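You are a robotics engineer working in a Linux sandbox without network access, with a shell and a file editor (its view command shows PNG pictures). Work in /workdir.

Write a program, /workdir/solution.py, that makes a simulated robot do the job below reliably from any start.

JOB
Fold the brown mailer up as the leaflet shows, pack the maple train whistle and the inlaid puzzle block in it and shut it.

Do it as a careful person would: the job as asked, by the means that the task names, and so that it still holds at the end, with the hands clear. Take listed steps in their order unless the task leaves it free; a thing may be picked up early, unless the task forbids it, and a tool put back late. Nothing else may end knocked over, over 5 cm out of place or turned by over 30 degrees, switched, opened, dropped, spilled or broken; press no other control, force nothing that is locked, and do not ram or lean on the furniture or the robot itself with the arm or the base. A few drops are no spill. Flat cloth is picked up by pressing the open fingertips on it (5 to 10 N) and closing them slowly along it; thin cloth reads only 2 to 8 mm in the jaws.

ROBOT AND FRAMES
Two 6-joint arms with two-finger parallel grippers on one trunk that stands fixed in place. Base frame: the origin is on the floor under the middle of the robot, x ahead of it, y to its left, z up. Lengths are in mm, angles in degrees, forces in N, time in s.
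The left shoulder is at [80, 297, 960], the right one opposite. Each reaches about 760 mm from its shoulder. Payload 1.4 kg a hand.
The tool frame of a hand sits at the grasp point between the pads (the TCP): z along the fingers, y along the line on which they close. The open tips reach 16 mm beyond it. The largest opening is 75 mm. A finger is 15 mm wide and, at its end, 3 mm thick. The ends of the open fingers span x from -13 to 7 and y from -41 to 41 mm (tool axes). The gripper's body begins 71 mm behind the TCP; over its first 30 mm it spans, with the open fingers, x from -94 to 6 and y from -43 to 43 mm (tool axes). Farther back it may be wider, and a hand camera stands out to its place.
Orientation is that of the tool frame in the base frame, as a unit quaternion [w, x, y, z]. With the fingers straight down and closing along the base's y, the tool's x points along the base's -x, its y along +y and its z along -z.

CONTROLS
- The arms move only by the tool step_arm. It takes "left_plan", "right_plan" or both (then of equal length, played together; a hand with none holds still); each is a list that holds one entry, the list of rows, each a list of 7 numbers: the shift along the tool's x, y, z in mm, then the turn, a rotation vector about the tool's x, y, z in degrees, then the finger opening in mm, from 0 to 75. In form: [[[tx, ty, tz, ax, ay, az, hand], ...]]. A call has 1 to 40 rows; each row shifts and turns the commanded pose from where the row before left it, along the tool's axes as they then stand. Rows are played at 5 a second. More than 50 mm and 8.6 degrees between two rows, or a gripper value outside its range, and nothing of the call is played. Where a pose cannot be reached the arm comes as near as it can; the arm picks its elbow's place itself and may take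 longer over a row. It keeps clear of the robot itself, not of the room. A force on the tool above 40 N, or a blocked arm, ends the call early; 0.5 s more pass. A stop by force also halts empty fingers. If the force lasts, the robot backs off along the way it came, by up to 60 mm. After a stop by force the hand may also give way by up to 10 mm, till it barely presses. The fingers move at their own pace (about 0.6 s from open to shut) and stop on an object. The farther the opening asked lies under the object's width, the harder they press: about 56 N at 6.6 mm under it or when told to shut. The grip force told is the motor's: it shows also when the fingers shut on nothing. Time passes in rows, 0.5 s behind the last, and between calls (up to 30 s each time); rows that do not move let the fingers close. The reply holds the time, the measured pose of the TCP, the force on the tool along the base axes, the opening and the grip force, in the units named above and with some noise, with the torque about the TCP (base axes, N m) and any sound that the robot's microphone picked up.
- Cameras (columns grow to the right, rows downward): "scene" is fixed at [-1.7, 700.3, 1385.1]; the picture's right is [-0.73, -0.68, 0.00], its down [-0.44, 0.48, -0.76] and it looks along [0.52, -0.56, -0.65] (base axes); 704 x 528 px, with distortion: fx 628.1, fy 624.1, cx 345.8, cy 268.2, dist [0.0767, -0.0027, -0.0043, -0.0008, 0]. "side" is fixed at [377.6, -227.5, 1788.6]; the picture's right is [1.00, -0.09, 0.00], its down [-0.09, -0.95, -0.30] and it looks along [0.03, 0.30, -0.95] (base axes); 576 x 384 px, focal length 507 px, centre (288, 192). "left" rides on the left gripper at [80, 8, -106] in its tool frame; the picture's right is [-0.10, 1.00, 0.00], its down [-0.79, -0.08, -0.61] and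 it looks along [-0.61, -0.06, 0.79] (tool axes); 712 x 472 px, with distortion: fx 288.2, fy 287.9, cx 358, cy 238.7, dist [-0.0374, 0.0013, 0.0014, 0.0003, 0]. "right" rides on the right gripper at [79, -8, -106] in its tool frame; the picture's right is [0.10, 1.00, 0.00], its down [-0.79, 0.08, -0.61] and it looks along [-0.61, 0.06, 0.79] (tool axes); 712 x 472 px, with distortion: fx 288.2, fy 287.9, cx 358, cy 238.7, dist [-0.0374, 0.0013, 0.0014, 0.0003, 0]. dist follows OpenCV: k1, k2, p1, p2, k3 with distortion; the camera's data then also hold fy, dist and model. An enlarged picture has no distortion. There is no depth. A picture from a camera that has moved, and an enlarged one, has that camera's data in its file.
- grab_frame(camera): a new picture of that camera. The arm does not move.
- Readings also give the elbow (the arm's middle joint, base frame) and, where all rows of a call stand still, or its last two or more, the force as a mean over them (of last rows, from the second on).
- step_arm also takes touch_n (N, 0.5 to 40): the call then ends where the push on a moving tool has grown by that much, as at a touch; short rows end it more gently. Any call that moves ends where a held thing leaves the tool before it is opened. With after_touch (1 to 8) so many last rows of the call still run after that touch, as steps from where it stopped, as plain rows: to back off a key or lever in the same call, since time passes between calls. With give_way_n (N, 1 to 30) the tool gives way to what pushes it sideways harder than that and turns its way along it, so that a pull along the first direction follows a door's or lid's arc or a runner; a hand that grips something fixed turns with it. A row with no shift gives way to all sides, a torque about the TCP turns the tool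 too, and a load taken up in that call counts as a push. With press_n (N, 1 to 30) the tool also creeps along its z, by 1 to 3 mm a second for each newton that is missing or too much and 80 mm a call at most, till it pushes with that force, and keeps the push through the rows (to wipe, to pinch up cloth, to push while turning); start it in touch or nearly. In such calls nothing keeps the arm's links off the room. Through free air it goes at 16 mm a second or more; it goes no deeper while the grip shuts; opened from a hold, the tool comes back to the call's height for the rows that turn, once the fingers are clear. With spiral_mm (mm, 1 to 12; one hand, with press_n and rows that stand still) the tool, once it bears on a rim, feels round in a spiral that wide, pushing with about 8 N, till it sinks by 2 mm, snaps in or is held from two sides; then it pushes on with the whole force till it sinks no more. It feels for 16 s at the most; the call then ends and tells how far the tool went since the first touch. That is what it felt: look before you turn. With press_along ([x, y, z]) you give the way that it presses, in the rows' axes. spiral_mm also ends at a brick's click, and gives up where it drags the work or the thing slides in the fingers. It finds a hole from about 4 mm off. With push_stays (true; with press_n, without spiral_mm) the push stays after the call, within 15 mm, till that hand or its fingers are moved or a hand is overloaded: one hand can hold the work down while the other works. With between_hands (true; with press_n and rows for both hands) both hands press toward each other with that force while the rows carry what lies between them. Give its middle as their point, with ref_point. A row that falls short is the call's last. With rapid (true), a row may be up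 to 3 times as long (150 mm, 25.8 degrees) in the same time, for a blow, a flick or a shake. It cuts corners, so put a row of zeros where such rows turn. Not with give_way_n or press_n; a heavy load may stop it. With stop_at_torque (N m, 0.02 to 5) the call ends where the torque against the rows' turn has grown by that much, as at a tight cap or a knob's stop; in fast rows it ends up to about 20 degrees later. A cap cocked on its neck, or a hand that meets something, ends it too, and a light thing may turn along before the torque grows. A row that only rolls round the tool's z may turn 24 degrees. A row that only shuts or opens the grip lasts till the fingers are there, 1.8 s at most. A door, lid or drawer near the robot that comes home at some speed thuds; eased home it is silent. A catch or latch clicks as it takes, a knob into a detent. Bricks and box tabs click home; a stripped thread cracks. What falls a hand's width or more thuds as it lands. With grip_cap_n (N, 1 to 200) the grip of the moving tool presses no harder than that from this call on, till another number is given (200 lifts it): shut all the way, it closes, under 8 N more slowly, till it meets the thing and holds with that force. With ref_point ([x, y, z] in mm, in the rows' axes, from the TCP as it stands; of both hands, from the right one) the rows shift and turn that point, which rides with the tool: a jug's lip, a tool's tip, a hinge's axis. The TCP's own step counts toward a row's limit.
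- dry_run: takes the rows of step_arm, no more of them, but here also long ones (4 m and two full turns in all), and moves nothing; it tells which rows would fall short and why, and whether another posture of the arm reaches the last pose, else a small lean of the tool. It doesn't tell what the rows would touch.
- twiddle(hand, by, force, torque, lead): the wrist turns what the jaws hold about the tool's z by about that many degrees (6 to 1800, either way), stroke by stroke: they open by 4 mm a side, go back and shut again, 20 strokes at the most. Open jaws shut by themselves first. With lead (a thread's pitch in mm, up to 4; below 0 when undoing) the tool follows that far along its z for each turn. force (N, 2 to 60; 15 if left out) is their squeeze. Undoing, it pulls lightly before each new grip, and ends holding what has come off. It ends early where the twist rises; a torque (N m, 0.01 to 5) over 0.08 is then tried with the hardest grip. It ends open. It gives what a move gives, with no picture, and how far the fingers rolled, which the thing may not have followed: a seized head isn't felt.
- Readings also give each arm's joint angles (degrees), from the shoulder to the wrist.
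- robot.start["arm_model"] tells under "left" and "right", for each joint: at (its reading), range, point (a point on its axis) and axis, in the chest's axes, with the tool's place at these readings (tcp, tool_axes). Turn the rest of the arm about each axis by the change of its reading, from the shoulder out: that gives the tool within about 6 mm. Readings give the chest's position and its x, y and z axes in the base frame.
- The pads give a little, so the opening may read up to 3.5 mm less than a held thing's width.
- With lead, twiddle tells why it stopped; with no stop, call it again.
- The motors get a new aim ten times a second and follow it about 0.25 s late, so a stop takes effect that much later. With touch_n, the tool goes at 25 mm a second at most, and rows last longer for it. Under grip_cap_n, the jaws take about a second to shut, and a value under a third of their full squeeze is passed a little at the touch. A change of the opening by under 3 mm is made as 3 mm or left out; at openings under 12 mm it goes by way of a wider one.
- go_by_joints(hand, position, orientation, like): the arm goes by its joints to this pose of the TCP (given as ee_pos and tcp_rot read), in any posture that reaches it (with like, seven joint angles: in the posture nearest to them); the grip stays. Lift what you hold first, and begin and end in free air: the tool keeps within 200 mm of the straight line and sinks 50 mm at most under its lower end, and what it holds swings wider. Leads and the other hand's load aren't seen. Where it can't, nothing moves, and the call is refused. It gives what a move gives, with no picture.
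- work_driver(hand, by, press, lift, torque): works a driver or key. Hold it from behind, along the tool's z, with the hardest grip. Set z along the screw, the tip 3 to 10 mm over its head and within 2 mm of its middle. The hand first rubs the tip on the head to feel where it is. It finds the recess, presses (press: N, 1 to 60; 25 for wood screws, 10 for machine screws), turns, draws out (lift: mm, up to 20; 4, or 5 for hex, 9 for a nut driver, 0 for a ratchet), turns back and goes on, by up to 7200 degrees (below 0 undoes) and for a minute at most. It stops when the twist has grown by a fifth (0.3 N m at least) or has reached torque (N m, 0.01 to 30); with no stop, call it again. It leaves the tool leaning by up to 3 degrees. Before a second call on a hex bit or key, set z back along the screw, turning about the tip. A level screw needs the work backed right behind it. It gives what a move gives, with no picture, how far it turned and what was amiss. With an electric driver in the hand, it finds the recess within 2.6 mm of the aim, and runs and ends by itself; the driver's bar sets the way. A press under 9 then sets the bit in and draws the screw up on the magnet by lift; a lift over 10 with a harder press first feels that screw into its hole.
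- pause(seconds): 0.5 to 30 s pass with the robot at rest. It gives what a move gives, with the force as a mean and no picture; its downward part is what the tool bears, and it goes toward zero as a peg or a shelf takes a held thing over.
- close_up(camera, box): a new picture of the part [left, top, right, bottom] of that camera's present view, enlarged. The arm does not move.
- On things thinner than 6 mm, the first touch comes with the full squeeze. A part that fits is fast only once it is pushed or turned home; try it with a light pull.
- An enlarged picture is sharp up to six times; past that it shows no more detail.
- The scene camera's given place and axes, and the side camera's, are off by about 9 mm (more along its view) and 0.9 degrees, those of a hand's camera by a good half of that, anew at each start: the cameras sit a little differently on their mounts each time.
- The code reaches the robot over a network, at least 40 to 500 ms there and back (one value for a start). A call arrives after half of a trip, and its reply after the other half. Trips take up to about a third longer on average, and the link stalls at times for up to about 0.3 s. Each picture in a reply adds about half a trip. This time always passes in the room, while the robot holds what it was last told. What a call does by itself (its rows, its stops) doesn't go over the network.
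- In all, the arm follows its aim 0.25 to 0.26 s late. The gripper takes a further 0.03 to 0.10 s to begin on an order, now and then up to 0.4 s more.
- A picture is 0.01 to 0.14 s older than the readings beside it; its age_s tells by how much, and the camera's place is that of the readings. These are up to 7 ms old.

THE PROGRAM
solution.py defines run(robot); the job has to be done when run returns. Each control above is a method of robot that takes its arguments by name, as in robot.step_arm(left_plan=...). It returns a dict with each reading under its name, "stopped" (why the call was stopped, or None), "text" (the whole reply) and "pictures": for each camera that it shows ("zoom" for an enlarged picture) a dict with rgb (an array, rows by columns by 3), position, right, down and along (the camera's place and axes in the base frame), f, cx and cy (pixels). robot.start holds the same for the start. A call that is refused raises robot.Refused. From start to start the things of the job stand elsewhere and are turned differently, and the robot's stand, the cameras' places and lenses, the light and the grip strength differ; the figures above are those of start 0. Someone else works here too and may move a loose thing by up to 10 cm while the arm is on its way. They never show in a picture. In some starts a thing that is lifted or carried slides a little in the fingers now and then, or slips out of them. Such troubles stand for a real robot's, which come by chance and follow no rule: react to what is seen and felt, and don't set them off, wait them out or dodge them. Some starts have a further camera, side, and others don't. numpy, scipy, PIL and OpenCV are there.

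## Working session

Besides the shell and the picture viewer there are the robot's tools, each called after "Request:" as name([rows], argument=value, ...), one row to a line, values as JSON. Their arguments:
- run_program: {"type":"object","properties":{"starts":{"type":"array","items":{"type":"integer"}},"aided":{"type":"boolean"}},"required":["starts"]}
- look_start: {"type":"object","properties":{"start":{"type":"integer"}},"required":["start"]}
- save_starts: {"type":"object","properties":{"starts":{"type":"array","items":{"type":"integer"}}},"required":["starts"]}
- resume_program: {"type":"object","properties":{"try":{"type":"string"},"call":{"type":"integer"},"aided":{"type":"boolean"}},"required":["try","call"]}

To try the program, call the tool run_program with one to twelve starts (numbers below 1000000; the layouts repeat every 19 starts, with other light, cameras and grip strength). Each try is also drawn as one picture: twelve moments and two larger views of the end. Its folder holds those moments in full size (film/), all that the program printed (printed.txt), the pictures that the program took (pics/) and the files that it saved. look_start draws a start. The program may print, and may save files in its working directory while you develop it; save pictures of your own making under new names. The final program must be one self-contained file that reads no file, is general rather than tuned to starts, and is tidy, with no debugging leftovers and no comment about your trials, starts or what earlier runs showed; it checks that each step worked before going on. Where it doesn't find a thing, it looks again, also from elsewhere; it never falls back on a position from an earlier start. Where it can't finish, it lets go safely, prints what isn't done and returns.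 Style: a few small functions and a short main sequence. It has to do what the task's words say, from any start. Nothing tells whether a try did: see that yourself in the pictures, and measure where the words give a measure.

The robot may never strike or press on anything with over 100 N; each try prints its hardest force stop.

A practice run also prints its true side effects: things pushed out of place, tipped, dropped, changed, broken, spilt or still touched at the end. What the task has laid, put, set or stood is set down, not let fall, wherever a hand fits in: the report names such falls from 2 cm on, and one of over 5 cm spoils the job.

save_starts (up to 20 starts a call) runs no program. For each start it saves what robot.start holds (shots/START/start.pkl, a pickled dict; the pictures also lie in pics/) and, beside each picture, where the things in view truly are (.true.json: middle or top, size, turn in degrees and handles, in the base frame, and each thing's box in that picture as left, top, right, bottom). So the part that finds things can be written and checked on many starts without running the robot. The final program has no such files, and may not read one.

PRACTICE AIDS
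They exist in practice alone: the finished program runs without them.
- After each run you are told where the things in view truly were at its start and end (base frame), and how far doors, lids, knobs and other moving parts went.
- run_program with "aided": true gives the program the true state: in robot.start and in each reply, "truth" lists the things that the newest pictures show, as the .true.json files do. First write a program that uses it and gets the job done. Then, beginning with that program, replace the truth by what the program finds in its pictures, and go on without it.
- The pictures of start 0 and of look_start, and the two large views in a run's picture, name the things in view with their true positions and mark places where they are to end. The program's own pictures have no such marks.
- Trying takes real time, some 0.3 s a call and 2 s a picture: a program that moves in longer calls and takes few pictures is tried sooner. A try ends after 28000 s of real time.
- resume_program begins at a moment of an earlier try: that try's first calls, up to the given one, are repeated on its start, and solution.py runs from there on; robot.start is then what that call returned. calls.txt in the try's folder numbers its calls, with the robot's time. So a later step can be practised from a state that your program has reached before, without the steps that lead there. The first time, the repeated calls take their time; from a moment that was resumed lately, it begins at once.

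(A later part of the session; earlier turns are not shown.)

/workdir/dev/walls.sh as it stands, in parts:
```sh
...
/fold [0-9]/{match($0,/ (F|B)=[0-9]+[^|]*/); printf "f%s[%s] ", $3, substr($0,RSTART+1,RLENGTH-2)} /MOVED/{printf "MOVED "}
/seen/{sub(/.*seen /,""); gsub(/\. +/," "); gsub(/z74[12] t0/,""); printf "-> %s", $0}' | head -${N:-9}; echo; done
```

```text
truly, parts that move: brown mailer front wall turns from 90 (shut) to 0 (open) degrees: 0 at the start, -0.7 to 137.7 on the way, 87.4 at the end; brown mailer back wall turns from 90 (shut) to 0 (open) degrees: -0 at the start, -1.1 to 147.6 on the way, 69.7 at the end; brown mailer left outer wall turns from 90 (shut) to 0 (open) degrees: -0 at the start, -0.3 to 5.1 on the way, 0.4 at the end; brown mailer left front ear turns from 90 (shut) to 0 (open) degrees: -0 at the start, -34.9 to 55.9 on the way, -8.5 at the end; brown mailer left wall top turns from 90 (shut) to 0 (open) degrees: 0 at the start, 0 to 0.2 on the way, 0 at the end; brown mailer right outer wall turns from 90 (shut) to 0 (open) degrees: -0 at the start, -0.1 to 0.6 on the way, -0 at the end; brown mailer left back ear turns from 90 (shut) to 0 (open) degrees: 0 at the start, -32.2 to 64.8 on the way, -3.5 at the end; brown mailer right front ear turns from 90 (shut) to 0 (open) degrees: -0 at the start, -4.3 to 114.9 on the way, 67.8 at the end
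UNFINISHED the right front ear does not stay in F=87 B=70 Lf=-8 Lb=-4 Rf=68 Rb=-11 | [381. 200.   2.] z741 t0

start 44: the program ran to its end; ended at 1779 s after 587 calls; force stops 0; side effects: order tray was pushed out of place; picture: runs/062_start44/film.png
truly, at the start (base frame, mm): brown mailer middle [397.0, 57.0, 741.0], turned -103.0 degrees; maple train whistle middle [540.0, -360.0, 752.0], turned -71.0 degrees; brown mailer inside top [401.0, 56.0, 743.0], turned -103.0 degrees; inlaid puzzle block middle [623.0, -336.0, 752.0], turned -78.0 degrees; brown mailer front wall middle [311.0, 76.0, 741.0], turned to 0.0 degrees (shut 90.0, open 0.0); brown mailer left front ear middle [340.0, 194.0, 741.0], turned to -0.0 degrees (shut 90.0, open 0.0); brown mailer right front ear middle [285.0, -42.0, 741.0], turned to -0.0 degrees (shut 90.0, open 0.0); brown mailer left outer wall middle [426.0, 181.0, 741.0], turned to -0.0 degrees (shut 90.0, open 0.0); brown mailer right outer wall middle [369.0, -68.0, 741.0], turned to -0.0 degrees (shut 90.0, open 0.0); brown mailer left wall top middle [434.0, 213.0, 741.0], turned to 0.0 degrees (shut 90.0, open 0.0); brown mailer back wall middle [484.0, 37.0, 741.0], turned to -0.0 degrees (shut 90.0, open 0.0); brown mailer right wall top middle [361.0, -100.0, 741.0], turned to 0.0 degrees (shut 90.0, open 0.0); brown mailer left inner wall middle [441.0, 245.0, 741.0], turned to 0.0 degrees (shut 90.0, open 0.0); brown mailer left back ear middle [510.0, 155.0, 741.0], turned to 0.0 degrees (shut 90.0, open 0.0); brown mailer right back ear middle [455.0, -81.0, 741.0], turned to 0.0 degrees (shut 90.0, open 0.0); brown mailer right inner wall middle [354.0, -132.0, 741.0], turned to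 0.0 degrees (shut 90.0, open 0.0)
truly, at the end (base frame, mm): brown mailer middle [374.0, 63.0, 741.0], turned -120.0 degrees; maple train whistle middle [396.0, 35.0, 751.0], turned -120.0 degrees; brown mailer inside top [378.0, 61.0, 743.0], turned -120.0 degrees; inlaid puzzle block middle [704.0, -305.0, 752.0], turned -70.0 degrees; brown mailer left front ear middle [393.0, 162.0, 770.0], turned to 89.5 degrees (shut 90.0, open 0.0); brown mailer left wall top middle [422.0, 146.0, 801.0], turned to 89.0 degrees (shut 90.0, open 0.0); brown mailer left outer wall middle [424.0, 149.0, 771.0], turned to 89.5 degrees (shut 90.0, open 0.0); brown mailer left inner wall middle [420.0, 142.0, 772.0], turned to 90.3 degrees (shut 90.0, open 0.0); brown mailer left lid wing middle [481.0, 127.0, 859.0], turned to 0.1 degrees (shut 90.0, open 0.0); brown mailer front wall middle [323.0, 93.0, 771.0], turned to 89.4 degrees (shut 90.0, open 0.0)
truly, parts that move: brown mailer front wall turns from 90 (shut) to 0 (open) degrees: 0 at the start, -0.5 to 132.5 on the way, 89.4 at the end; brown mailer left front ear turns from 90 (shut) to 0 (open) degrees: -0 at the start, -27.4 to 150.9 on the way, 89.5 at the end; brown mailer right front ear turns from 90 (shut) to 0 (open) degrees: -0 at the start, -0.1 to 157.2 on the way, 89.5 at the end; brown mailer left outer wall turns from 90 (shut) to 0 (open) degrees: -0 at the start, -0 to 90.5 on the way, 89.5 at the end; brown mailer right outer wall turns from 90 (shut) to 0 (open) degrees: -0 at the start, -0.1 to 90.5 on the way, 89.5 at the end; brown mailer left wall top turns from 90 (shut) to 0 (open) degrees: 0 at the start, 0 to 90.3 on the way, 89 at the end; brown mailer back wall turns from 90 (shut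) to 0 (open) degrees: -0 at the start, -0.1 to 148.1 on the way, 89.7 at the end; brown mailer right wall top turns from 90 (shut) to 0 (open) degrees: 0 at the start, 0 to 89.6 on the way, 89.4 at the end
UNFINISHED the puzzle block is not in the mailer  | [374.  63. -30.] z741 t0

start 45: the program ran to its end; ended at 2399 s after 772 calls; force stops 0; side effects: none; picture: runs/062_start45/film.png
truly, at the start (base frame, mm): brown mailer middle [264.0, 111.0, 741.0], turned -87.0 degrees; maple train whistle middle [251.0, -220.0, 752.0], turned -139.0 degrees; brown mailer inside top [268.0, 112.0, 743.0], turned -87.0 degrees; inlaid puzzle block middle [305.0, -288.0, 752.0], turned -146.0 degrees; brown mailer back wall middle [352.0, 115.0, 741.0], turned to -0.0 degrees (shut 90.0, open 0.0); order tray middle [279.0, -255.0, 746.0], turned -142.0 degrees; brown mailer right back ear middle [356.0, -6.0, 741.0], turned to 0.0 degrees (shut 90.0, open 0.0); brown mailer lid middle [439.0, 119.0, 741.0], turned to -0.0 degrees (shut 90.0, open 0.0); brown mailer right outer wall middle [269.0, -16.0, 741.0], turned to -0.0 degrees (shut 90.0, open 0.0); brown mailer right inner wall middle [272.0, -81.0, 741.0], turned to 0.0 degrees (shut 90.0, open 0.0); brown mailer left back ear middle [345.0, 236.0, 741.0], turned to 0.0 degrees (shut 90.0, open 0.0); brown mailer front wall middle [175.0, 107.0, 741.0], turned to 0.0 degrees (shut 90.0, open 0.0); brown mailer left outer wall middle [258.0, 239.0, 741.0], turned to -0.0 degrees (shut 90.0, open 0.0); brown mailer right lid wing middle [445.0, 11.0, 741.0], turned to 0.0 degrees (shut 90.0, open 0.0); brown mailer right wall top middle [271.0, -49.0, 741.0], turned to 0.0 degrees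 (shut 90.0, open 0.0); brown mailer left lid wing middle [435.0, 228.0, 741.0], turned to 0.0 degrees (shut 90.0, open 0.0)
truly, at the end (base frame, mm): brown mailer middle [403.0, 59.0, 741.0], turned -98.0 degrees; maple train whistle middle [434.0, 49.0, 751.0], turned -96.0 degrees; brown mailer inside top [407.0, 58.0, 743.0], turned -98.0 degrees; inlaid puzzle block middle [381.0, 37.0, 751.0], turned -97.0 degrees; order tray middle [279.0, -255.0, 746.0], turned -142.0 degrees; brown mailer left lid wing middle [413.0, 140.0, 821.0], turned to 103.1 degrees (shut 90.0, open 0.0); brown mailer left front ear middle [384.0, 157.0, 769.0], turned to 89.5 degrees (shut 90.0, open 0.0); brown mailer left wall top middle [416.0, 153.0, 801.0], turned to 89.1 degrees (shut 90.0, open 0.0); brown mailer left outer wall middle [417.0, 156.0, 771.0], turned to 89.5 degrees (shut 90.0, open 0.0); brown mailer tuck flap middle [347.0, 67.0, 865.0], turned to 55.5 degrees (shut 90.0, open 0.0); brown mailer left inner wall middle [416.0, 149.0, 772.0], turned to 90.2 degrees (shut 90.0, open 0.0)
truly, parts that move: brown mailer back wall turns from 90 (shut) to 0 (open) degrees: -0 at the start, -0 to 147.3 on the way, 91.2 at the end; brown mailer right back ear turns from 90 (shut) to 0 (open) degrees: 0 at the start, -27.4 to 152.5 on the way, 89.5 at the end; brown mailer lid turns from 90 (shut) to 0 (open) degrees: -0 at the start, -0.5 to 86.5 on the way, 49.7 at the end; brown mailer right outer wall turns from 90 (shut) to 0 (open) degrees: -0 at the start, -0.1 to 90.5 on the way, 89.5 at the end; brown mailer right inner wall turns from 90 (shut) to 0 (open) degrees: 0 at the start, 0 to 109.4 on the way, 87.4 at the end; brown mailer left back ear turns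 from 90 (shut) to 0 (open) degrees: 0 at the start, -32 to 154.6 on the way, 89.5 at the end; brown mailer front wall turns from 90 (shut) to 0 (open) degrees: 0 at the start, -0.9 to 136.6 on the way, 90.8 at the end; brown mailer left outer wall turns from 90 (shut) to 0 (open) degrees: -0 at the start, -0 to 90.5 on the way, 89.5 at the end
DONE lid=50 tuck=56 LW=103 RW=103 | [403.  59.  -8.] z741 t0

start 46: the program ran to its end; ended at 1366 s after 436 calls; force stops 0; side effects: toy mailer front is still touched; picture: runs/062_start46/film.png
truly, at the start (base frame, mm): brown mailer middle [329.0, 240.0, 741.0], turned -68.0 degrees; maple train whistle middle [450.0, -77.0, 752.0], turned -133.0 degrees; brown mailer inside top [333.0, 241.0, 743.0], turned -68.0 degrees; inlaid puzzle block middle [511.0, -139.0, 752.0], turned -140.0 degrees; brown mailer front wall middle [248.0, 207.0, 741.0], turned to 0.0 degrees (shut 90.0, open 0.0); brown mailer back wall middle [412.0, 273.0, 741.0], turned to -0.0 degrees (shut 90.0, open 0.0); brown mailer left outer wall middle [282.0, 358.0, 741.0], turned to -0.0 degrees (shut 90.0, open 0.0); brown mailer right outer wall middle [377.0, 121.0, 741.0], turned to -0.0 degrees (shut 90.0, open 0.0); brown mailer left front ear middle [203.0, 319.0, 741.0], turned to -0.0 degrees (shut 90.0, open 0.0); brown mailer right front ear middle [294.0, 95.0, 741.0], turned to -0.0 degrees (shut 90.0, open 0.0); brown mailer left back ear middle [365.0, 384.0, 741.0], turned to 0.0 degrees (shut 90.0, open 0.0); brown mailer left wall top middle [269.0, 389.0, 741.0], turned to 0.0 degrees (shut 90.0, open 0.0); brown mailer right back ear middle [456.0, 160.0, 741.0], turned to 0.0 degrees (shut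 90.0, open 0.0); brown mailer right wall top middle [390.0, 90.0, 741.0], turned to 0.0 degrees (shut 90.0, open 0.0); brown mailer lid middle [492.0, 305.0, 741.0], turned to -0.0 degrees (shut 90.0, open 0.0); brown mailer left inner wall middle [257.0, 419.0, 741.0], turned to 0.0 degrees (shut 90.0, open 0.0)
truly, at the end (base frame, mm): brown mailer middle [382.0, 258.0, 746.0], turned -87.0 degrees; maple train whistle middle [450.0, -77.0, 752.0], turned -133.0 degrees; brown mailer inside top [386.0, 258.0, 748.0], turned -87.0 degrees; inlaid puzzle block middle [511.0, -139.0, 752.0], turned -140.0 degrees; brown mailer front wall middle [320.0, 255.0, 775.0], turned to 85.7 degrees (shut 90.0, open 0.0); brown mailer right front ear middle [352.0, 165.0, 781.0], turned to 95.3 degrees (shut 90.0, open 0.0); brown mailer right outer wall middle [389.0, 130.0, 752.0], turned to -0.1 degrees (shut 90.0, open 0.0); brown mailer right back ear middle [429.0, 167.0, 785.0], turned to 90.5 degrees (shut 90.0, open 0.0); brown mailer back wall middle [449.0, 263.0, 775.0], turned to 73.0 degrees (shut 90.0, open 0.0); brown mailer left front ear middle [341.0, 353.0, 772.0], turned to 87.3 degrees (shut 90.0, open 0.0); brown mailer right wall top middle [391.0, 97.0, 754.0], turned to 0.6 degrees (shut 90.0, open 0.0); brown mailer left outer wall middle [374.0, 377.0, 762.0], turned to 45.7 degrees (shut 90.0, open 0.0); brown mailer left back ear middle [418.0, 358.0, 776.0], turned to 85.6 degrees (shut 90.0, open 0.0); brown mailer left inner wall middle [374.0, 383.0, 809.0], turned to 78.2 degrees (shut 90.0, open 0.0); brown mailer right inner wall middle [393.0, 65.0, 756.0], turned to 0.4 degrees (shut 90.0, open 0.0); brown mailer lid middle [481.0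, 269.0, 855.0], turned to -7.2 degrees (shut 90.0, open 0.0)
truly, parts that move: brown mailer front wall turns from 90 (shut) to 0 (open) degrees: 0 at the start, -0.4 to 137.8 on the way, 85.7 at the end; brown mailer back wall turns from 90 (shut) to 0 (open) degrees: -0 at the start, -0.1 to 145.9 on the way, 73 at the end; brown mailer left outer wall turns from 90 (shut) to 0 (open) degrees: -0 at the start, -0 to 90.6 on the way, 45.7 at the end; brown mailer right outer wall turns from 90 (shut) to 0 (open) degrees: -0 at the start, -0.2 to 6.7 on the way, -0.1 at the end; brown mailer left front ear turns from 90 (shut) to 0 (open) degrees: -0 at the start, -34 to 148.8 on the way, 87.3 at the end; brown mailer right front ear turns from 90 (shut) to 0 (open) degrees: -0 at the start, -4.4 to 160 on the way, 95.3 at the end; brown mailer left back ear turns from 90 (shut) to 0 (open) degrees: 0 at the start, -21.8 to 148 on the way, 85.6 at the end; brown mailer left wall top turns from 90 (shut) to 0 (open) degrees: 0 at the start, -6 to 75.4 on the way, 10.6 at the end
UNFINISHED the left side wall does not stay folded F=86 B=73 lid=-7 LO=46 LT=11 LI=78 Lf=87 Lb=86 Rf=95 Rb=90 | [382. 258.   3.] z746 t3

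start 48: the program ran to its end; ended at 2328 s after 729 calls; force stops 0; side effects: none; picture: runs/062_start48/film.png
truly, at the start (base frame, mm): brown mailer middle [467.0, 205.0, 741.0], turned -58.0 degrees; maple train whistle middle [543.0, -120.0, 752.0], turned 130.0 degrees; brown mailer inside top [470.0, 207.0, 743.0], turned -58.0 degrees; inlaid puzzle block middle [473.0, -172.0, 752.0], turned 123.0 degrees; brown mailer front wall middle [392.0, 158.0, 741.0], turned to 0.0 degrees (shut 90.0, open 0.0); brown mailer left front ear middle [328.0, 261.0, 741.0], turned to -0.0 degrees (shut 90.0, open 0.0); brown mailer left outer wall middle [398.0, 313.0, 741.0], turned to -0.0 degrees (shut 90.0, open 0.0); brown mailer right front ear middle [457.0, 56.0, 741.0], turned to -0.0 degrees (shut 90.0, open 0.0); brown mailer left wall top middle [381.0, 341.0, 741.0], turned to 0.0 degrees (shut 90.0, open 0.0); brown mailer left inner wall middle [364.0, 368.0, 741.0], turned to 0.0 degrees (shut 90.0, open 0.0); brown mailer right outer wall middle [535.0, 97.0, 741.0], turned to -0.0 degrees (shut 90.0, open 0.0); brown mailer back wall middle [542.0, 252.0, 741.0], turned to -0.0 degrees (shut 90.0, open 0.0); brown mailer left back ear middle [476.0, 354.0, 741.0], turned to 0.0 degrees (shut 90.0, open 0.0); brown mailer right wall top middle [552.0, 69.0, 741.0], turned to 0.0 degrees (shut 90.0, open 0.0); brown mailer right back ear middle [605.0, 149.0, 741.0], turned to 0.0 degrees (shut 90.0, open 0.0); brown mailer right inner wall middle [570.0, 41.0, 741.0], turned to 0.0 degrees (shut 90.0, open 0.0)
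truly, at the end (base frame, mm): brown mailer middle [358.0, 73.0, 741.0], turned -91.0 degrees; maple train whistle middle [395.0, 68.0, 751.0], turned 94.0 degrees; brown mailer inside top [362.0, 73.0, 743.0], turned -91.0 degrees; inlaid puzzle block middle [342.0, 52.0, 751.0], turned 90.0 degrees; brown mailer left lid wing middle [357.0, 155.0, 819.0], turned to 103.1 degrees (shut 90.0, open 0.0); brown mailer left wall top middle [359.0, 169.0, 801.0], turned to 88.3 degrees (shut 90.0, open 0.0); brown mailer left front ear middle [326.0, 169.0, 769.0], turned to 89.5 degrees (shut 90.0, open 0.0); brown mailer left outer wall middle [359.0, 172.0, 771.0], turned to 89.5 degrees (shut 90.0, open 0.0); brown mailer left inner wall middle [359.0, 165.0, 772.0], turned to 91.0 degrees (shut 90.0, open 0.0); brown mailer left back ear middle [391.0, 168.0, 769.0], turned to 89.5 degrees (shut 90.0, open 0.0); brown mailer tuck flap middle [300.0, 74.0, 862.0], turned to 55.5 degrees (shut 90.0, open 0.0); brown mailer lid middle [370.0, 73.0, 835.0], turned to 51.5 degrees (shut 90.0, open 0.0)
truly, parts that move: brown mailer front wall turns from 90 (shut) to 0 (open) degrees: 0 at the start, -0.6 to 137.6 on the way, 90.7 at the end; brown mailer left front ear turns from 90 (shut) to 0 (open) degrees: -0 at the start, -28.9 to 156.9 on the way, 89.5 at the end; brown mailer left outer wall turns from 90 (shut) to 0 (open) degrees: -0 at the start, -0 to 90.5 on the way, 89.5 at the end; brown mailer right front ear turns from 90 (shut) to 0 (open) degrees: -0 at the start, -4.2 to 156.3 on the way, 89.5 at the end; brown mailer left wall top turns from 90 (shut) to 0 (open) degrees: 0 at the start, -0.1 to 90.1 on the way, 88.3 at the end; brown mailer left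 inner wall turns from 90 (shut) to 0 (open) degrees: 0 at the start, 0 to 110.7 on the way, 91 at the end; brown mailer right outer wall turns from 90 (shut) to 0 (open) degrees: -0 at the start, -0.1 to 90.5 on the way, 89.5 at the end; brown mailer back wall turns from 90 (shut) to 0 (open) degrees: -0 at the start, -0.2 to 148 on the way, 91.2 at the end
DONE lid=52 tuck=56 LW=103 RW=103 | [358.  73.  -1.] z741 t0

start 50: the program ran to its end; ended at 2471 s after 712 calls; force stops 0; side effects: none; picture: runs/062_start50/film.png
truly, at the start (base frame, mm): brown mailer middle [367.0, 205.0, 741.0], turned -111.0 degrees; maple train whistle middle [352.0, -145.0, 752.0], turned -132.0 degrees; brown mailer inside top [371.0, 203.0, 743.0], turned -111.0 degrees; inlaid puzzle block middle [413.0, -207.0, 752.0], turned -139.0 degrees; brown mailer front wall middle [285.0, 236.0, 741.0], turned to 0.0 degrees (shut 90.0, open 0.0); brown mailer back wall middle [450.0, 173.0, 741.0], turned to -0.0 degrees (shut 90.0, open 0.0); brown mailer right outer wall middle [322.0, 85.0, 741.0], turned to -0.0 degrees (shut 90.0, open 0.0); brown mailer right front ear middle [243.0, 123.0, 741.0], turned to -0.0 degrees (shut 90.0, open 0.0); brown mailer left outer wall middle [413.0, 324.0, 741.0], turned to -0.0 degrees (shut 90.0, open 0.0); brown mailer left front ear middle [329.0, 349.0, 741.0], turned to -0.0 degrees (shut 90.0, open 0.0); brown mailer right wall top middle [310.0, 54.0, 741.0], turned to 0.0 degrees (shut 90.0, open 0.0); brown mailer right back ear middle [405.0, 61.0, 741.0], turned to 0.0 degrees (shut 90.0, open 0.0); brown mailer left wall top middle [424.0, 355.0, 741.0], turned to 0.0 degrees (shut 90.0, open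 0.0); brown mailer left back ear middle [492.0, 287.0, 741.0], turned to 0.0 degrees (shut 90.0, open 0.0); brown mailer right inner wall middle [298.0, 24.0, 741.0], turned to 0.0 degrees (shut 90.0, open 0.0); brown mailer left inner wall middle [436.0, 385.0, 741.0], turned to 0.0 degrees (shut 90.0, open 0.0)
truly, at the end (base frame, mm): brown mailer middle [382.0, 83.0, 741.0], turned -92.0 degrees; maple train whistle middle [412.0, 90.0, 751.0], turned -91.0 degrees; brown mailer inside top [386.0, 83.0, 743.0], turned -92.0 degrees; inlaid puzzle block middle [364.0, 55.0, 751.0], turned -92.0 degrees; brown mailer left lid wing middle [384.0, 165.0, 821.0], turned to 103.2 degrees (shut 90.0, open 0.0); brown mailer left wall top middle [386.0, 178.0, 801.0], turned to 87.6 degrees (shut 90.0, open 0.0); brown mailer left front ear middle [353.0, 179.0, 769.0], turned to 89.5 degrees (shut 90.0, open 0.0); brown mailer left outer wall middle [386.0, 181.0, 771.0], turned to 89.5 degrees (shut 90.0, open 0.0); brown mailer left inner wall middle [385.0, 174.0, 772.0], turned to 91.7 degrees (shut 90.0, open 0.0); brown mailer tuck flap middle [326.0, 85.0, 866.0], turned to 55.4 degrees (shut 90.0, open 0.0); brown mailer left back ear middle [418.0, 177.0, 769.0], turned to 89.5 degrees (shut 90.0, open 0.0); order tray middle [387.0, -180.0, 746.0], turned -135.0 degrees; brown mailer lid middle [395.0, 82.0, 837.0], turned to 49.4 degrees (shut 90.0, open 0.0); brown mailer front wall middle [323.0, 85.0, 771.0], turned to 90.7 degrees (shut 90.0, open 0.0)
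truly, parts that move: brown mailer front wall turns from 90 (shut) to 0 (open) degrees: 0 at the start, 0 to 138.2 on the way, 90.7 at the end; brown mailer back wall turns from 90 (shut) to 0 (open) degrees: -0 at the start, -0.4 to 146.8 on the way, 91.2 at the end; brown mailer right outer wall turns from 90 (shut) to 0 (open) degrees: -0 at the start, -0.2 to 90.5 on the way, 89.5 at the end; brown mailer right front ear turns from 90 (shut) to 0 (open) degrees: -0 at the start, -5.2 to 157 on the way, 89.5 at the end; brown mailer left outer wall turns from 90 (shut) to 0 (open) degrees: -0 at the start, -0.1 to 90.5 on the way, 89.5 at the end; brown mailer left front ear turns from 90 (shut) to 0 (open) degrees: -0 at the start, -34.2 to 161.1 on the way, 89.5 at the end; brown mailer right wall top turns from 90 (shut) to 0 (open) degrees: 0 at the start, 0 to 94.8 on the way, 92.6 at the end; brown mailer right back ear turns from 90 (shut) to 0 (open) degrees: 0 at the start, -25.8 to 151.9 on the way, 89.5 at the end
DONE lid=49 tuck=55 LW=103 RW=103 | [382.  83.  -2.] z741 t0

start 51: the program ran to its end; ended at 2753 s after 749 calls; force stops 0; side effects: none; picture: runs/062_start51/film.png
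truly, at the start (base frame, mm): brown mailer middle [299.0, 222.0, 741.0], turned -95.0 degrees; maple train whistle middle [495.0, -179.0, 752.0], turned 46.0 degrees; brown mailer inside top [303.0, 221.0, 743.0], turned -95.0 degrees; inlaid puzzle block middle [436.0, -115.0, 752.0], turned 39.0 degrees; brown mailer back wall middle [387.0, 213.0, 741.0], turned to -0.0 degrees (shut 90.0, open 0.0); brown mailer right back ear middle [374.0, 93.0, 741.0], turned to 0.0 degrees (shut 90.0, open 0.0); brown mailer right outer wall middle [287.0, 94.0, 741.0], turned to -0.0 degrees (shut 90.0, open 0.0); brown mailer lid middle [473.0, 205.0, 741.0], turned to -0.0 degrees (shut 90.0, open 0.0); brown mailer front wall middle [211.0, 230.0, 741.0], turned to -0.0 degrees (shut 90.0, open 0.0); brown mailer left back ear middle [397.0, 334.0, 741.0], turned to 0.0 degrees (shut 90.0, open 0.0); brown mailer right wall top middle [283.0, 61.0, 741.0], turned to 0.0 degrees (shut 90.0, open 0.0); brown mailer left outer wall middle [311.0, 349.0, 741.0], turned to -0.0 degrees (shut 90.0, open 0.0); brown mailer right lid wing middle [464.0, 97.0, 741.0], turned to 0.0 degrees (shut 90.0, open 0.0); brown mailer right front ear middle [200.0, 109.0, 741.0], turned to -0.0 degrees (shut 90.0, open 0.0); brown mailer left lid wing middle [485.0, 313.0, 741.0], turned to 0.0 degrees (shut 90.0, open 0.0); brown mailer right inner wall middle [280.0, 29.0, 741.0], turned to 0.0 degrees (shut 90.0, open 0.0)
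truly, at the end (base frame, mm): brown mailer middle [377.0, 100.0, 741.0], turned -86.0 degrees; maple train whistle middle [415.0, 95.0, 751.0], turned 94.0 degrees; brown mailer inside top [381.0, 101.0, 743.0], turned -86.0 degrees; inlaid puzzle block middle [360.0, 78.0, 751.0], turned 95.0 degrees; brown mailer left lid wing middle [369.0, 182.0, 818.0], turned to 103.1 degrees (shut 90.0, open 0.0); brown mailer left wall top middle [370.0, 195.0, 801.0], turned to 88.3 degrees (shut 90.0, open 0.0); brown mailer left front ear middle [337.0, 193.0, 769.0], turned to 89.5 degrees (shut 90.0, open 0.0); brown mailer left outer wall middle [370.0, 199.0, 771.0], turned to 89.5 degrees (shut 90.0, open 0.0); brown mailer left inner wall middle [370.0, 191.0, 772.0], turned to 91.0 degrees (shut 90.0, open 0.0); brown mailer left back ear middle [402.0, 198.0, 769.0], turned to 89.5 degrees (shut 90.0, open 0.0); brown mailer tuck flap middle [318.0, 96.0, 858.0], turned to 58.4 degrees (shut 90.0, open 0.0); brown mailer lid middle [388.0, 101.0, 834.0], turned to 52.6 degrees (shut 90.0, open 0.0); brown mailer front wall middle [318.0, 96.0, 771.0], turned to 90.7 degrees (shut 90.0, open 0.0)
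truly, parts that move: brown mailer back wall turns from 90 (shut) to 0 (open) degrees: -0 at the start, -0.3 to 145.1 on the way, 91.1 at the end; brown mailer right back ear turns from 90 (shut) to 0 (open) degrees: 0 at the start, -21 to 144.5 on the way, 89.5 at the end; brown mailer right outer wall turns from 90 (shut) to 0 (open) degrees: -0 at the start, -1.8 to 90.4 on the way, 89.5 at the end; brown mailer lid turns from 90 (shut) to 0 (open) degrees: -0 at the start, -1.4 to 86.6 on the way, 52.6 at the end; brown mailer front wall turns from 90 (shut) to 0 (open) degrees: -0 at the start, -0.3 to 137.2 on the way, 90.7 at the end; brown mailer left back ear turns from 90 (shut) to 0 (open) degrees: 0 at the start, -21.1 to 155.6 on the way, 89.5 at the end; brown mailer right wall top turns from 90 (shut) to 0 (open) degrees: 0 at the start, 0 to 93.1 on the way, 91.1 at the end; brown mailer left outer wall turns from 90 (shut) to 0 (open) degrees: -0 at the start, -0 to 90.5 on the way, 89.5 at the end
DONE lid=53 tuck=58 LW=103 RW=103 | [377. 100.   4.] z741 t0

start 53: the program ran to its end; ended at 2577 s after 784 calls; force stops 0; side effects: none; picture: runs/062_start53/film.png
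truly, at the start (base frame, mm): brown mailer middle [418.0, 30.0, 741.0], turned -86.0 degrees; maple train whistle middle [463.0, -294.0, 752.0], turned 124.0 degrees; brown mailer inside top [422.0, 31.0, 743.0], turned -86.0 degrees; inlaid puzzle block middle [389.0, -339.0, 752.0], turned 117.0 degrees; brown mailer right inner wall middle [431.0, -162.0, 741.0], turned to 0.0 degrees (shut 90.0, open 0.0); brown mailer right front ear middle [339.0, -96.0, 741.0], turned to -0.0 degrees (shut 90.0, open 0.0); brown mailer right wall top middle [429.0, -130.0, 741.0], turned to 0.0 degrees (shut 90.0, open 0.0); order tray middle [425.0, -318.0, 746.0], turned 121.0 degrees; brown mailer right outer wall middle [427.0, -97.0, 741.0], turned to -0.0 degrees (shut 90.0, open 0.0); brown mailer left inner wall middle [405.0, 223.0, 741.0], turned to 0.0 degrees (shut 90.0, open 0.0); brown mailer right back ear middle [513.0, -84.0, 741.0], turned to 0.0 degrees (shut 90.0, open 0.0); brown mailer front wall middle [330.0, 24.0, 741.0], turned to 0.0 degrees (shut 90.0, open 0.0); brown mailer left wall top middle [407.0, 191.0, 741.0], turned to 0.0 degrees (shut 90.0, open 0.0); brown mailer left front ear middle [323.0, 145.0, 741.0], turned to -0.0 degrees (shut 90.0, open 0.0); brown mailer left outer wall middle [409.0, 158.0, 741.0], turned to -0.0 degrees (shut 90.0, open 0.0); brown mailer back wall middle [507.0, 37.0, 741.0], turned to -0.0 degrees (shut 90.0, open 0.0)
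truly, at the end (base frame, mm): brown mailer middle [395.0, 67.0, 741.0], turned -89.0 degrees; maple train whistle middle [429.0, 62.0, 751.0], turned 91.0 degrees; brown mailer inside top [399.0, 67.0, 743.0], turned -89.0 degrees; inlaid puzzle block middle [381.0, 48.0, 751.0], turned 90.0 degrees; order tray middle [425.0, -318.0, 746.0], turned 121.0 degrees; brown mailer left wall top middle [393.0, 162.0, 801.0], turned to 89.3 degrees (shut 90.0, open 0.0); brown mailer left front ear middle [360.0, 161.0, 770.0], turned to 89.5 degrees (shut 90.0, open 0.0); brown mailer left outer wall middle [393.0, 165.0, 771.0], turned to 89.5 degrees (shut 90.0, open 0.0); brown mailer left inner wall middle [393.0, 158.0, 772.0], turned to 90.0 degrees (shut 90.0, open 0.0); brown mailer left lid wing middle [394.0, 149.0, 777.0], turned to 103.2 degrees (shut 90.0, open 0.0); brown mailer left back ear middle [426.0, 163.0, 769.0], turned to 89.5 degrees (shut 90.0, open 0.0)
truly, parts that move: brown mailer right inner wall turns from 90 (shut) to 0 (open) degrees: 0 at the start, 0 to 108.3 on the way, 90.6 at the end; brown mailer right front ear turns from 90 (shut) to 0 (open) degrees: -0 at the start, -4.3 to 165.6 on the way, 89.5 at the end; brown mailer right wall top turns from 90 (shut) to 0 (open) degrees: 0 at the start, 0 to 89.7 on the way, 88.7 at the end; brown mailer right outer wall turns from 90 (shut) to 0 (open) degrees: -0 at the start, -0 to 90.5 on the way, 89.5 at the end; brown mailer left inner wall turns from 90 (shut) to 0 (open) degrees: 0 at the start, 0 to 108.1 on the way, 90 at the end; brown mailer right back ear turns from 90 (shut) to 0 (open) degrees: 0 at the start, -27.7 to 146.6 on the way, 89.5 at the end; brown mailer front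 wall turns from 90 (shut) to 0 (open) degrees: 0 at the start, -1.3 to 137.7 on the way, 89.3 at the end; brown mailer left wall top turns from 90 (shut) to 0 (open) degrees: 0 at the start, 0 to 91.1 on the way, 89.3 at the end
DONE lid=91 tuck=88 LW=103 RW=103 | [395.  67.   1.] z741 t0

start 55: the program ran to its end; ended at 2476 s after 770 calls; force stops 0; side effects: none; picture: runs/062_start55/film.png
truly, at the start (base frame, mm): brown mailer middle [472.0, 242.0, 741.0], turned -129.0 degrees; maple train whistle middle [500.0, -187.0, 752.0], turned -30.0 degrees; brown mailer inside top [475.0, 239.0, 743.0], turned -129.0 degrees; inlaid puzzle block middle [547.0, -114.0, 752.0], turned -37.0 degrees; brown mailer right front ear middle [328.0, 203.0, 741.0], turned to -0.0 degrees (shut 90.0, open 0.0); brown mailer right outer wall middle [392.0, 142.0, 741.0], turned to -0.0 degrees (shut 90.0, open 0.0); brown mailer right wall top middle [371.0, 117.0, 741.0], turned to 0.0 degrees (shut 90.0, open 0.0); brown mailer right inner wall middle [351.0, 92.0, 741.0], turned to 0.0 degrees (shut 90.0, open 0.0); brown mailer front wall middle [404.0, 297.0, 741.0], turned to 0.0 degrees (shut 90.0, open 0.0); brown mailer right back ear middle [464.0, 93.0, 741.0], turned to 0.0 degrees (shut 90.0, open 0.0); brown mailer back wall middle [541.0, 186.0, 741.0], turned to -0.0 degrees (shut 90.0, open 0.0); brown mailer left front ear middle [481.0, 391.0, 741.0], turned to -0.0 degrees (shut 90.0, open 0.0); brown mailer right lid wing middle [541.0, 46.0, 741.0], turned to 0.0 degrees (shut 90.0, open 0.0); brown mailer left outer wall middle [553.0, 341.0, 741.0], turned to -0.0 degrees (shut 90.0, open 0.0); brown mailer lid middle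 [609.0, 131.0, 741.0], turned to -0.0 degrees (shut 90.0, open 0.0); brown mailer left back ear middle [616.0, 281.0, 741.0], turned to 0.0 degrees (shut 90.0, open 0.0)
truly, at the end (base frame, mm): brown mailer middle [397.0, 67.0, 741.0], turned -92.0 degrees; maple train whistle middle [428.0, 65.0, 751.0], turned 88.0 degrees; brown mailer inside top [401.0, 67.0, 743.0], turned -92.0 degrees; inlaid puzzle block middle [375.0, 51.0, 751.0], turned 87.0 degrees; brown mailer left wall top middle [401.0, 162.0, 801.0], turned to 89.6 degrees (shut 90.0, open 0.0); brown mailer left front ear middle [368.0, 164.0, 770.0], turned to 89.5 degrees (shut 90.0, open 0.0); brown mailer left outer wall middle [401.0, 166.0, 771.0], turned to 89.5 degrees (shut 90.0, open 0.0); brown mailer left inner wall middle [401.0, 159.0, 772.0], turned to 89.7 degrees (shut 90.0, open 0.0); brown mailer left lid wing middle [401.0, 149.0, 777.0], turned to 103.2 degrees (shut 90.0, open 0.0); brown mailer left back ear middle [433.0, 161.0, 769.0], turned to 89.5 degrees (shut 90.0, open 0.0)
truly, parts that move: brown mailer right front ear turns from 90 (shut) to 0 (open) degrees: -0 at the start, -1.8 to 152.3 on the way, 89.5 at the end; brown mailer right outer wall turns from 90 (shut) to 0 (open) degrees: -0 at the start, -0 to 90.5 on the way, 89.5 at the end; brown mailer right wall top turns from 90 (shut) to 0 (open) degrees: 0 at the start, 0 to 92.7 on the way, 90.9 at the end; brown mailer right inner wall turns from 90 (shut) to 0 (open) degrees: 0 at the start, 0 to 110.4 on the way, 88.4 at the end; brown mailer front wall turns from 90 (shut) to 0 (open) degrees: 0 at the start, 0 to 135.7 on the way, 89.6 at the end; brown mailer right back ear turns from 90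 (shut) to 0 (open) degrees: 0 at the start, -24.3 to 149.8 on the way, 89.5 at the end; brown mailer back wall turns from 90 (shut) to 0 (open) degrees: -0 at the start, -0.3 to 146.3 on the way, 90.9 at the end; brown mailer left front ear turns from 90 (shut) to 0 (open) degrees: -0 at the start, -23.5 to 148.4 on the way, 89.5 at the end
DONE lid=91 tuck=88 LW=103 RW=100 | [397.  67.  -2.] z741 t0

start 56: the program ran to its end; ended at 2217 s after 717 calls; force stops 0; side effects: none; picture: runs/062_start56/film.png
truly, at the start (base frame, mm): brown mailer middle [276.0, 164.0, 741.0], turned -64.0 degrees; maple train whistle middle [346.0, -246.0, 752.0], turned -117.0 degrees; brown mailer inside top [279.0, 166.0, 743.0], turned -64.0 degrees; inlaid puzzle block middle [421.0, -289.0, 752.0], turned -124.0 degrees; brown mailer right outer wall middle [332.0, 50.0, 741.0], turned to -0.0 degrees (shut 90.0, open 0.0); brown mailer back wall middle [355.0, 204.0, 741.0], turned to -0.0 degrees (shut 90.0, open 0.0); brown mailer right back ear middle [407.0, 94.0, 741.0], turned to 0.0 degrees (shut 90.0, open 0.0); brown mailer right wall top middle [347.0, 20.0, 741.0], turned to 0.0 degrees (shut 90.0, open 0.0); brown mailer front wall middle [196.0, 125.0, 741.0], turned to 0.0 degrees (shut 90.0, open 0.0); brown mailer right front ear middle [251.0, 17.0, 741.0], turned to -0.0 degrees (shut 90.0, open 0.0); brown mailer right inner wall middle [361.0, -9.0, 741.0], turned to 0.0 degrees (shut 90.0, open 0.0); brown mailer right lid wing middle [482.0, 145.0, 741.0], turned to 0.0 degrees (shut 90.0, open 0.0); brown mailer lid middle [433.0, 242.0, 741.0], turned to -0.0 degrees (shut 90.0, open 0.0); brown mailer left outer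 wall middle [219.0, 279.0, 741.0], turned to -0.0 degrees (shut 90.0, open 0.0); brown mailer left back ear middle [300.0, 312.0, 741.0], turned to 0.0 degrees (shut 90.0, open 0.0); brown mailer left front ear middle [144.0, 234.0, 741.0], turned to -0.0 degrees (shut 90.0, open 0.0)
truly, at the end (base frame, mm): brown mailer middle [396.0, 61.0, 741.0], turned -88.0 degrees; maple train whistle middle [433.0, 55.0, 751.0], turned -88.0 degrees; brown mailer inside top [400.0, 62.0, 743.0], turned -88.0 degrees; inlaid puzzle block middle [381.0, 39.0, 751.0], turned -88.0 degrees; order tray middle [385.0, -268.0, 746.0], turned -120.0 degrees; brown mailer left wall top middle [393.0, 157.0, 801.0], turned to 88.0 degrees (shut 90.0, open 0.0); brown mailer left front ear middle [360.0, 156.0, 770.0], turned to 89.5 degrees (shut 90.0, open 0.0); brown mailer left outer wall middle [393.0, 160.0, 771.0], turned to 89.5 degrees (shut 90.0, open 0.0); brown mailer left inner wall middle [394.0, 153.0, 772.0], turned to 91.3 degrees (shut 90.0, open 0.0); brown mailer left lid wing middle [394.0, 144.0, 777.0], turned to 103.2 degrees (shut 90.0, open 0.0); brown mailer left back ear middle [426.0, 157.0, 769.0], turned to 89.5 degrees (shut 90.0, open 0.0)
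truly, parts that move: brown mailer right outer wall turns from 90 (shut) to 0 (open) degrees: -0 at the start, -0.6 to 90.5 on the way, 89.5 at the end; brown mailer back wall turns from 90 (shut) to 0 (open) degrees: -0 at the start, -0.2 to 146.9 on the way, 91.1 at the end; brown mailer right back ear turns from 90 (shut) to 0 (open) degrees: 0 at the start, -26.1 to 151.8 on the way, 89.5 at the end; brown mailer right wall top turns from 90 (shut) to 0 (open) degrees: 0 at the start, 0 to 94.4 on the way, 92 at the end; brown mailer front wall turns from 90 (shut) to 0 (open) degrees: 0 at the start, 0 to 138.5 on the way, 89.3 at the end; brown mailer right front ear turns from 90 (shut) to 0 (open) degrees: -0 at the start, -5.6 to 160.3 on the way, 89.5 at the end; brown mailer right inner wall turns from 90 (shut) to 0 (open) degrees: 0 at the start, 0 to 109.3 on the way, 87.3 at the end; brown mailer right lid wing turns from 90 (shut) to 0 (open) degrees: 0 at the start, -2.5 to 172 on the way, 103.2 at the end
DONE lid=91 tuck=88 LW=103 RW=103 | [396.  61.   2.] z741 t0
```

```bash
cd /workdir
for r in 38 41 45 51; do echo == $r; sed -n '/MARK wings/,$p' runs/062_start$r/log.txt | sed -E 's/ z74[12] t0//; s/\. +/ /g; s/ LW=10[0-9] RW=10[0-9]//' | cut -c1-170 | grep -vE "^close|back up"; done
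```

```text
== 38
MARK wings 689 t=2335 tuck=47 LW=104 RW=172 | [386 85 2.] 04:06
[704] roll l[ 50.4   6.1 162.5] F[-2  1  7] w43/1 r[ 60.1 -55.6 128 ] F[ 1 -2 -3] w6/15 tuck=116 LW=104 RW=172 | [390 86 2.] z743 t1
[706] vee l[ 44.1   3.5 161 ] F[4 1 5] w35/5 r[ 58.7 -58.1 123.1] F[ 0 -1  0] w6/16 tuck=116 LW=104 RW=172 | [390 88 1.]
[710] unrolled r[  28.8 -129.4  131.6] F[ 0  1 -2] w75/0 lid=12 tuck=115 | [388 90 -1.]
[715] close l[ 18.9   4.3 158 ] F[1 1 7] w21/4 r[ 63.3 -14.6  31.8] F[-3 -2  1] w0/41 lid=17 tuck=116 | [388 90 -1.]
[716] close l[  7.9   4.6 151.9] F[1 1 9] w21/6 r[ 63.3 -14.6  31.8] F[-3 -1  1] w0/41 lid=24 tuck=116 | [388 90 -1.]
[717] close l[-12.9   5.6 134.4] F[-1  1  7] w21/5 r[ 63.2 -14.5  31.8] F[-3 -1  1] w0/41 lid=41 tuck=114 | [388 90 -1.]
[718] close l[-24.8   6.1 114.9] F[0 0 4] w21/6 r[ 64.3 -14 31.8] F[-3 -1  1] w0/41 lid=56 tuck=107 | [392 89 -1.]
[719] close l[-29 5.2 105.5] F[-3  2  8] w21/4 r[ 66.3 -13.3  31.4] F[-3 -1  1] w0/42 lid=63 tuck=102 | [393 89 -1.]
[720] close l[-20.2  -4.3 103.4] F[-5  3 13] w21/7 r[ 76 -15.1  29.6] F[-2 -2  1] w0/41 lid=65 tuck=101 | [403 80 -1.]
[721] close l[-27.5  -2.2  69.1] F[-2  0  3] w20/3 r[ 77.3 -15.7  29.2] F[-1 -1  1] w0/41 lid=85 tuck=94 | [405 80 -1.]
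[722] close l[-47.6   4.4  75.4] F[-3  1  1] w50/0 r[ 71.6 -15.7  28.9] F[-2 -1  1] w0/41 lid=84 tuck=94 | [399 83 -2.]
[723] close l[-49.7   5.4  71.3] F[-3  1  2] w50/0 r[ 71.5 -15.6  28.8] F[-2 -1  1] w0/41 lid=86 tuck=93 | [399 83 -2.]
[724] close l[-50.6   6.5  60.3] F[-2  1 18] w49/0 r[ 71.5 -15.5  28.8] F[-1 -1  0] w0/41 lid=92 tuck=88 | [399 83 -2.]
[725] close l[-42.7   1.5 122.2] F[ 0  0 -2] w50/0 r[ 70.9 -15.5  29 ] F[-2 -1  1] w0/41 lid=91 tuck=88 | [399 83 -2.]
[735] t=2453 seen lid=91 tuck=88 | [391 83 -2.] [33.1 -1.8 11 ] [-19.4 -15.7  11 ]
DONE lid=91 tuck=88 | [391 83 -2.]
== 41
MARK wings 626 t=2064 tuck=47 LW=104 RW=172 | [396 97 3.] 04:04
[639] roll l[ 47.1   4.4 164.2] F[-2  1  7] w44/2 r[ 57.1 -54.9 127 ] F[ 1 -1 -3] w6/16 lid=4 tuck=116 LW=103 RW=172 | [403 98 2.] z744 t1
[641] vee l[ 39.8   2.7 161.9] F[1 1 4] w33/5 r[ 55.4 -56.9 121.9] F[-2 -2  0] w6/16 lid=4 tuck=116 LW=103 RW=172 | [403 101 1.]
[645] unrolled r[  27.2 -126.4  129.7] F[-1  1 -1] w75/0 lid=11 tuck=115 | [401 102 0.]
[650] close l[ 17.4   4.2 157.3] F[2 1 6] w23/7 r[ 64 -14.5  33.4] F[-4 -2  1] w0/39 lid=18 tuck=116 | [401 102 0.]
[651] close l[  7.8   4.7 151.9] F[1 1 8] w23/5 r[ 64 -14.4  33.4] F[-4 -2  1] w0/38 lid=24 tuck=116 | [401 102 0.]
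[652] close l[-11.7   4.9 135.7] F[0 1 7] w23/5 r[ 64.1 -14.2  33.3] F[-4 -2  1] w0/38 lid=39 tuck=114 | [401 102 0.]
[653] close l[-27.3   5.7 113.9] F[-1  0  5] w23/5 r[ 66.7 -13.4  32.7] F[-2 -1  1] w0/39 lid=57 tuck=103 | [403 100 0.]
[654] close l[-29.6   3.5 105.6] F[-3  2  6] w22/3 r[ 69.6 -13.1  32.1] F[-2 -1  1] w0/39 lid=63 tuck=100 | [406 98 0.]
[655] close l[-22.9  -5.9 104 ] F[-5  3 13] w22/5 r[ 77.8 -15.8  30.5] F[-2 -2  1] w0/39 lid=65 tuck=99 | [413 91 2.]
[656] close l[-11.7 -19.3 102.2] F[-9  4 16] w22/5 r[ 89.3 -18.9  30.8] F[ 1 -3  1] w0/39 lid=66 tuck=101 | [425 81 6.]
[657] close l[-40.4  -3.1  84.1] F[-2  1  2] w50/0 r[ 73.7 -15.6  30.3] F[-1 -1  1] w0/39 lid=75 tuck=69 | [410 90 1.]
[658] close l[-42.7  -2.6  77.9] F[-2  0  2] w50/0 r[ 73.3 -15.6  30.2] F[-1 -1  0] w0/39 lid=81 tuck=69 | [410 90 1.]
[659] close l[-45.7  -1.7  66.9] F[-3  2 17] w50/0 r[ 72.5 -15.1  30.5] F[-1 -1  1] w0/39 lid=87 tuck=46 | [409 91 1.]
[660] close l[-43.2  -1.7 122.3] F[ 0  0 -2] w50/0 r[ 70.9 -14.9  30.4] F[-1 -1  1] w0/38 lid=55 tuck=55 | [404 93 1.]
[670] t=2178 seen lid=50 tuck=55 | [400 93 1.] [37.9 -5.7 11 ] [-17.4 -25.7  11 ]
DONE lid=50 tuck=55 | [400 93 1.]
== 45
MARK wings 727 t=2293 tuck=47 LW=104 RW=172 | [395 63 0.] 04:05
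[741] roll l[ 44.2   5.1 159.3] F[-4  1  5] w44/1 r[ 54.5 -54.5 124.3] F[ 1 -2 -3] w6/14 lid=3 tuck=116 LW=104 RW=172 | [398 65 0.] z743 t1
[743] vee l[ 37.9   2.5 158 ] F[1 2 4] w35/5 r[ 54.1 -56.6 121.3] F[0 0 0] w6/14 lid=4 tuck=116 LW=103 RW=172 | [398 67 -1.]
[747] unrolled r[  26.9 -126.3  129.2] F[ 0  1 -2] w74/0 lid=14 tuck=116 | [397 68 -4.]
[751] close l[ 14.7   3.5 153.1] F[2 0 6] w24/6 r[ 70 -15 27.9] F[0 0 1] w0/45 lid=19 tuck=116 | [397 68 -4.]
[752] close l[  7.2   3.6 149.3] F[1 2 7] w24/6 r[ 69.9 -15 27.7] F[0 0 1] w0/44 lid=24 tuck=116 | [397 68 -4.]
[753] close l[ -5.6   3.8 139.2] F[0 2 9] w23/5 r[ 69.8 -15 27.6] F[0 0 1] w0/44 lid=33 tuck=116 | [397 68 -4.]
[754] close l[-22.2   1.9 114.7] F[0 0 4] w23/5 r[ 69.8 -14.9  27.5] F[ 0 -1  1] w0/44 lid=54 tuck=103 | [404 64 -4.]
[755] close l[-28.5   1.8 102.8] F[-3  2  8] w22/7 r[ 71.1 -14.5  27.7] F[1 0 2] w0/45 lid=63 tuck=99 | [405 64 -4.]
[756] close l[-21.4  -2.6 102.4] F[-6  4 14] w21/4 r[ 80.1 -18 28.7] F[ 3 -2  1] w0/45 lid=64 tuck=99 | [413 58 -5.]
[757] close l[ -9.4 -10.2 100.6] F[-12   7  22] w22/7 r[ 95.5 -24.7  29.1] F[ 4 -3  2] w0/44 lid=66 tuck=98 | [424 51 -5.]
[758] close l[-37.9  -1.9  81.3] F[-1  0  2] w50/1 r[ 75.7 -14.4  27.7] F[1 0 1] w0/45 lid=75 tuck=69 | [411 59 -6.]
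[759] close l[-40.4  -2 75.4] F[-2  1  2] w50/0 r[ 75.4 -14.5  27.5] F[1 0 1] w0/44 lid=81 tuck=69 | [411 59 -6.]
[760] close l[-41.9  -1 64.5] F[-2  2 16] w49/0 r[ 75.3 -14.5  27.5] F[2 0 1] w0/44 lid=86 tuck=48 | [411 59 -6.]
[761] close l[-41.1  -3.1 120.6] F[ 0  0 -1] w50/0 r[ 74.2 -14.6  27.2] F[1 0 1] w0/45 lid=55 tuck=55 | [407 60 -6.]
[772] t=2399 seen lid=50 tuck=56 | [403 59 -8.] [32.1 -5.5 11 ] [-18.7 -24.9  11 ]
DONE lid=50 tuck=56 | [403 59 -8.]
== 51
MARK wings 700 t=2614 tuck=47 LW=104 RW=172 | [389 99 3.] 04:09
[714] roll l[ 48.6   6.2 161.3] F[-1  1  6] w44/1 r[ 60 -54.9 121.6] F[-1  0 -4] w6/59 tuck=116 LW=104 RW=172 | [389 102 4.]
[716] vee l[ 42.2   3.5 161.2] F[3 1 6] w35/4 r[ 60.3 -57.8 118.4] F[-1 -1  1] w6/59 tuck=116 LW=104 RW=172 | [390 102 4.]
[720] unrolled r[  33.4 -129.8  127 ] F[ 0  1 -2] w75/0 lid=9 tuck=116 | [391 102 4.]
[727] close l[ 21 4 156.6] F[2 0 6] w26/5 r[ 65.9 -11.9  40.1] F[-4 -2  1] w0/44 lid=15 tuck=116 | [391 102 4.]
[728] close l[  4.4   4 147.9] F[1 0 6] w23/9 r[ 65.9 -11.8  40 ] F[-4 -2  1] w0/44 lid=26 tuck=116 | [391 102 4.]
[729] close l[-12.5   5.5 135.2] F[ 0 -1  6] w23/4 r[ 65.9 -11.8  40 ] F[-3 -2  1] w0/45 lid=40 tuck=110 | [391 102 4.]
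[730] close l[-26.2   5.8 114.4] F[ 0 -1  4] w23/5 r[ 66.2 -11.6  40 ] F[-3 -2  1] w0/44 lid=56 tuck=101 | [396 103 4.]
[731] close l[-30.5   4.2 105.1] F[-2  0  5] w18/6 r[ 69.7 -11.5  39.6] F[-3 -2  1] w0/44 lid=64 tuck=97 | [400 101 3.]
   >> 732 stopped in row 5 (left hand): the held thing left the tool; the commanded pose is now the measured one
[733] close l[-26.6   4.9  85.4] F[-2  1  2] w0/0 r[ 75.4 -10.9  39.3] F[-1  0  0] w0/45 lid=78 tuck=68 | [405 100 1.]
[734] close l[-22.4   3.8  73.2] F[-1  1  5] w0/0 r[ 75.6 -10.9  39.3] F[0 0 0] w0/45 lid=85 tuck=61 | [405 100 1.]
[735] close l[-43.8   3 78.7] F[-2  1  1] w50/0 r[ 75.6 -10.9  39.3] F[0 0 0] w0/44 lid=83 tuck=58 | [378 99 4.]
[736] close l[-50.4   3.9  72.8] F[-3  1  2] w50/0 r[ 75.6 -10.9  39.3] F[0 0 0] w0/45 lid=83 tuck=58 | [378 99 4.]
[737] close l[-52.7   3.7  66.4] F[-2  0 21] w50/0 r[ 75.5 -10.8  39.3] F[0 0 0] w0/45 lid=87 tuck=46 | [378 99 4.]
[738] close l[-45.7   1.6 120.3] F[ 1  0 -1] w50/0 r[ 75.5 -10.8  39.3] F[0 0 0] w0/44 lid=55 tuck=58 | [377 100 4.]
resync left [ 0.2 -0.4 -0.1 -0.1  0.2 -0 ]
[749] t=2752 seen lid=53 tuck=58 | [377 100 4.] [37.6 -7.6 11 ] [-18.5 -20.8  11 ]
DONE lid=53 tuck=58 | [377 100 4.]
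```

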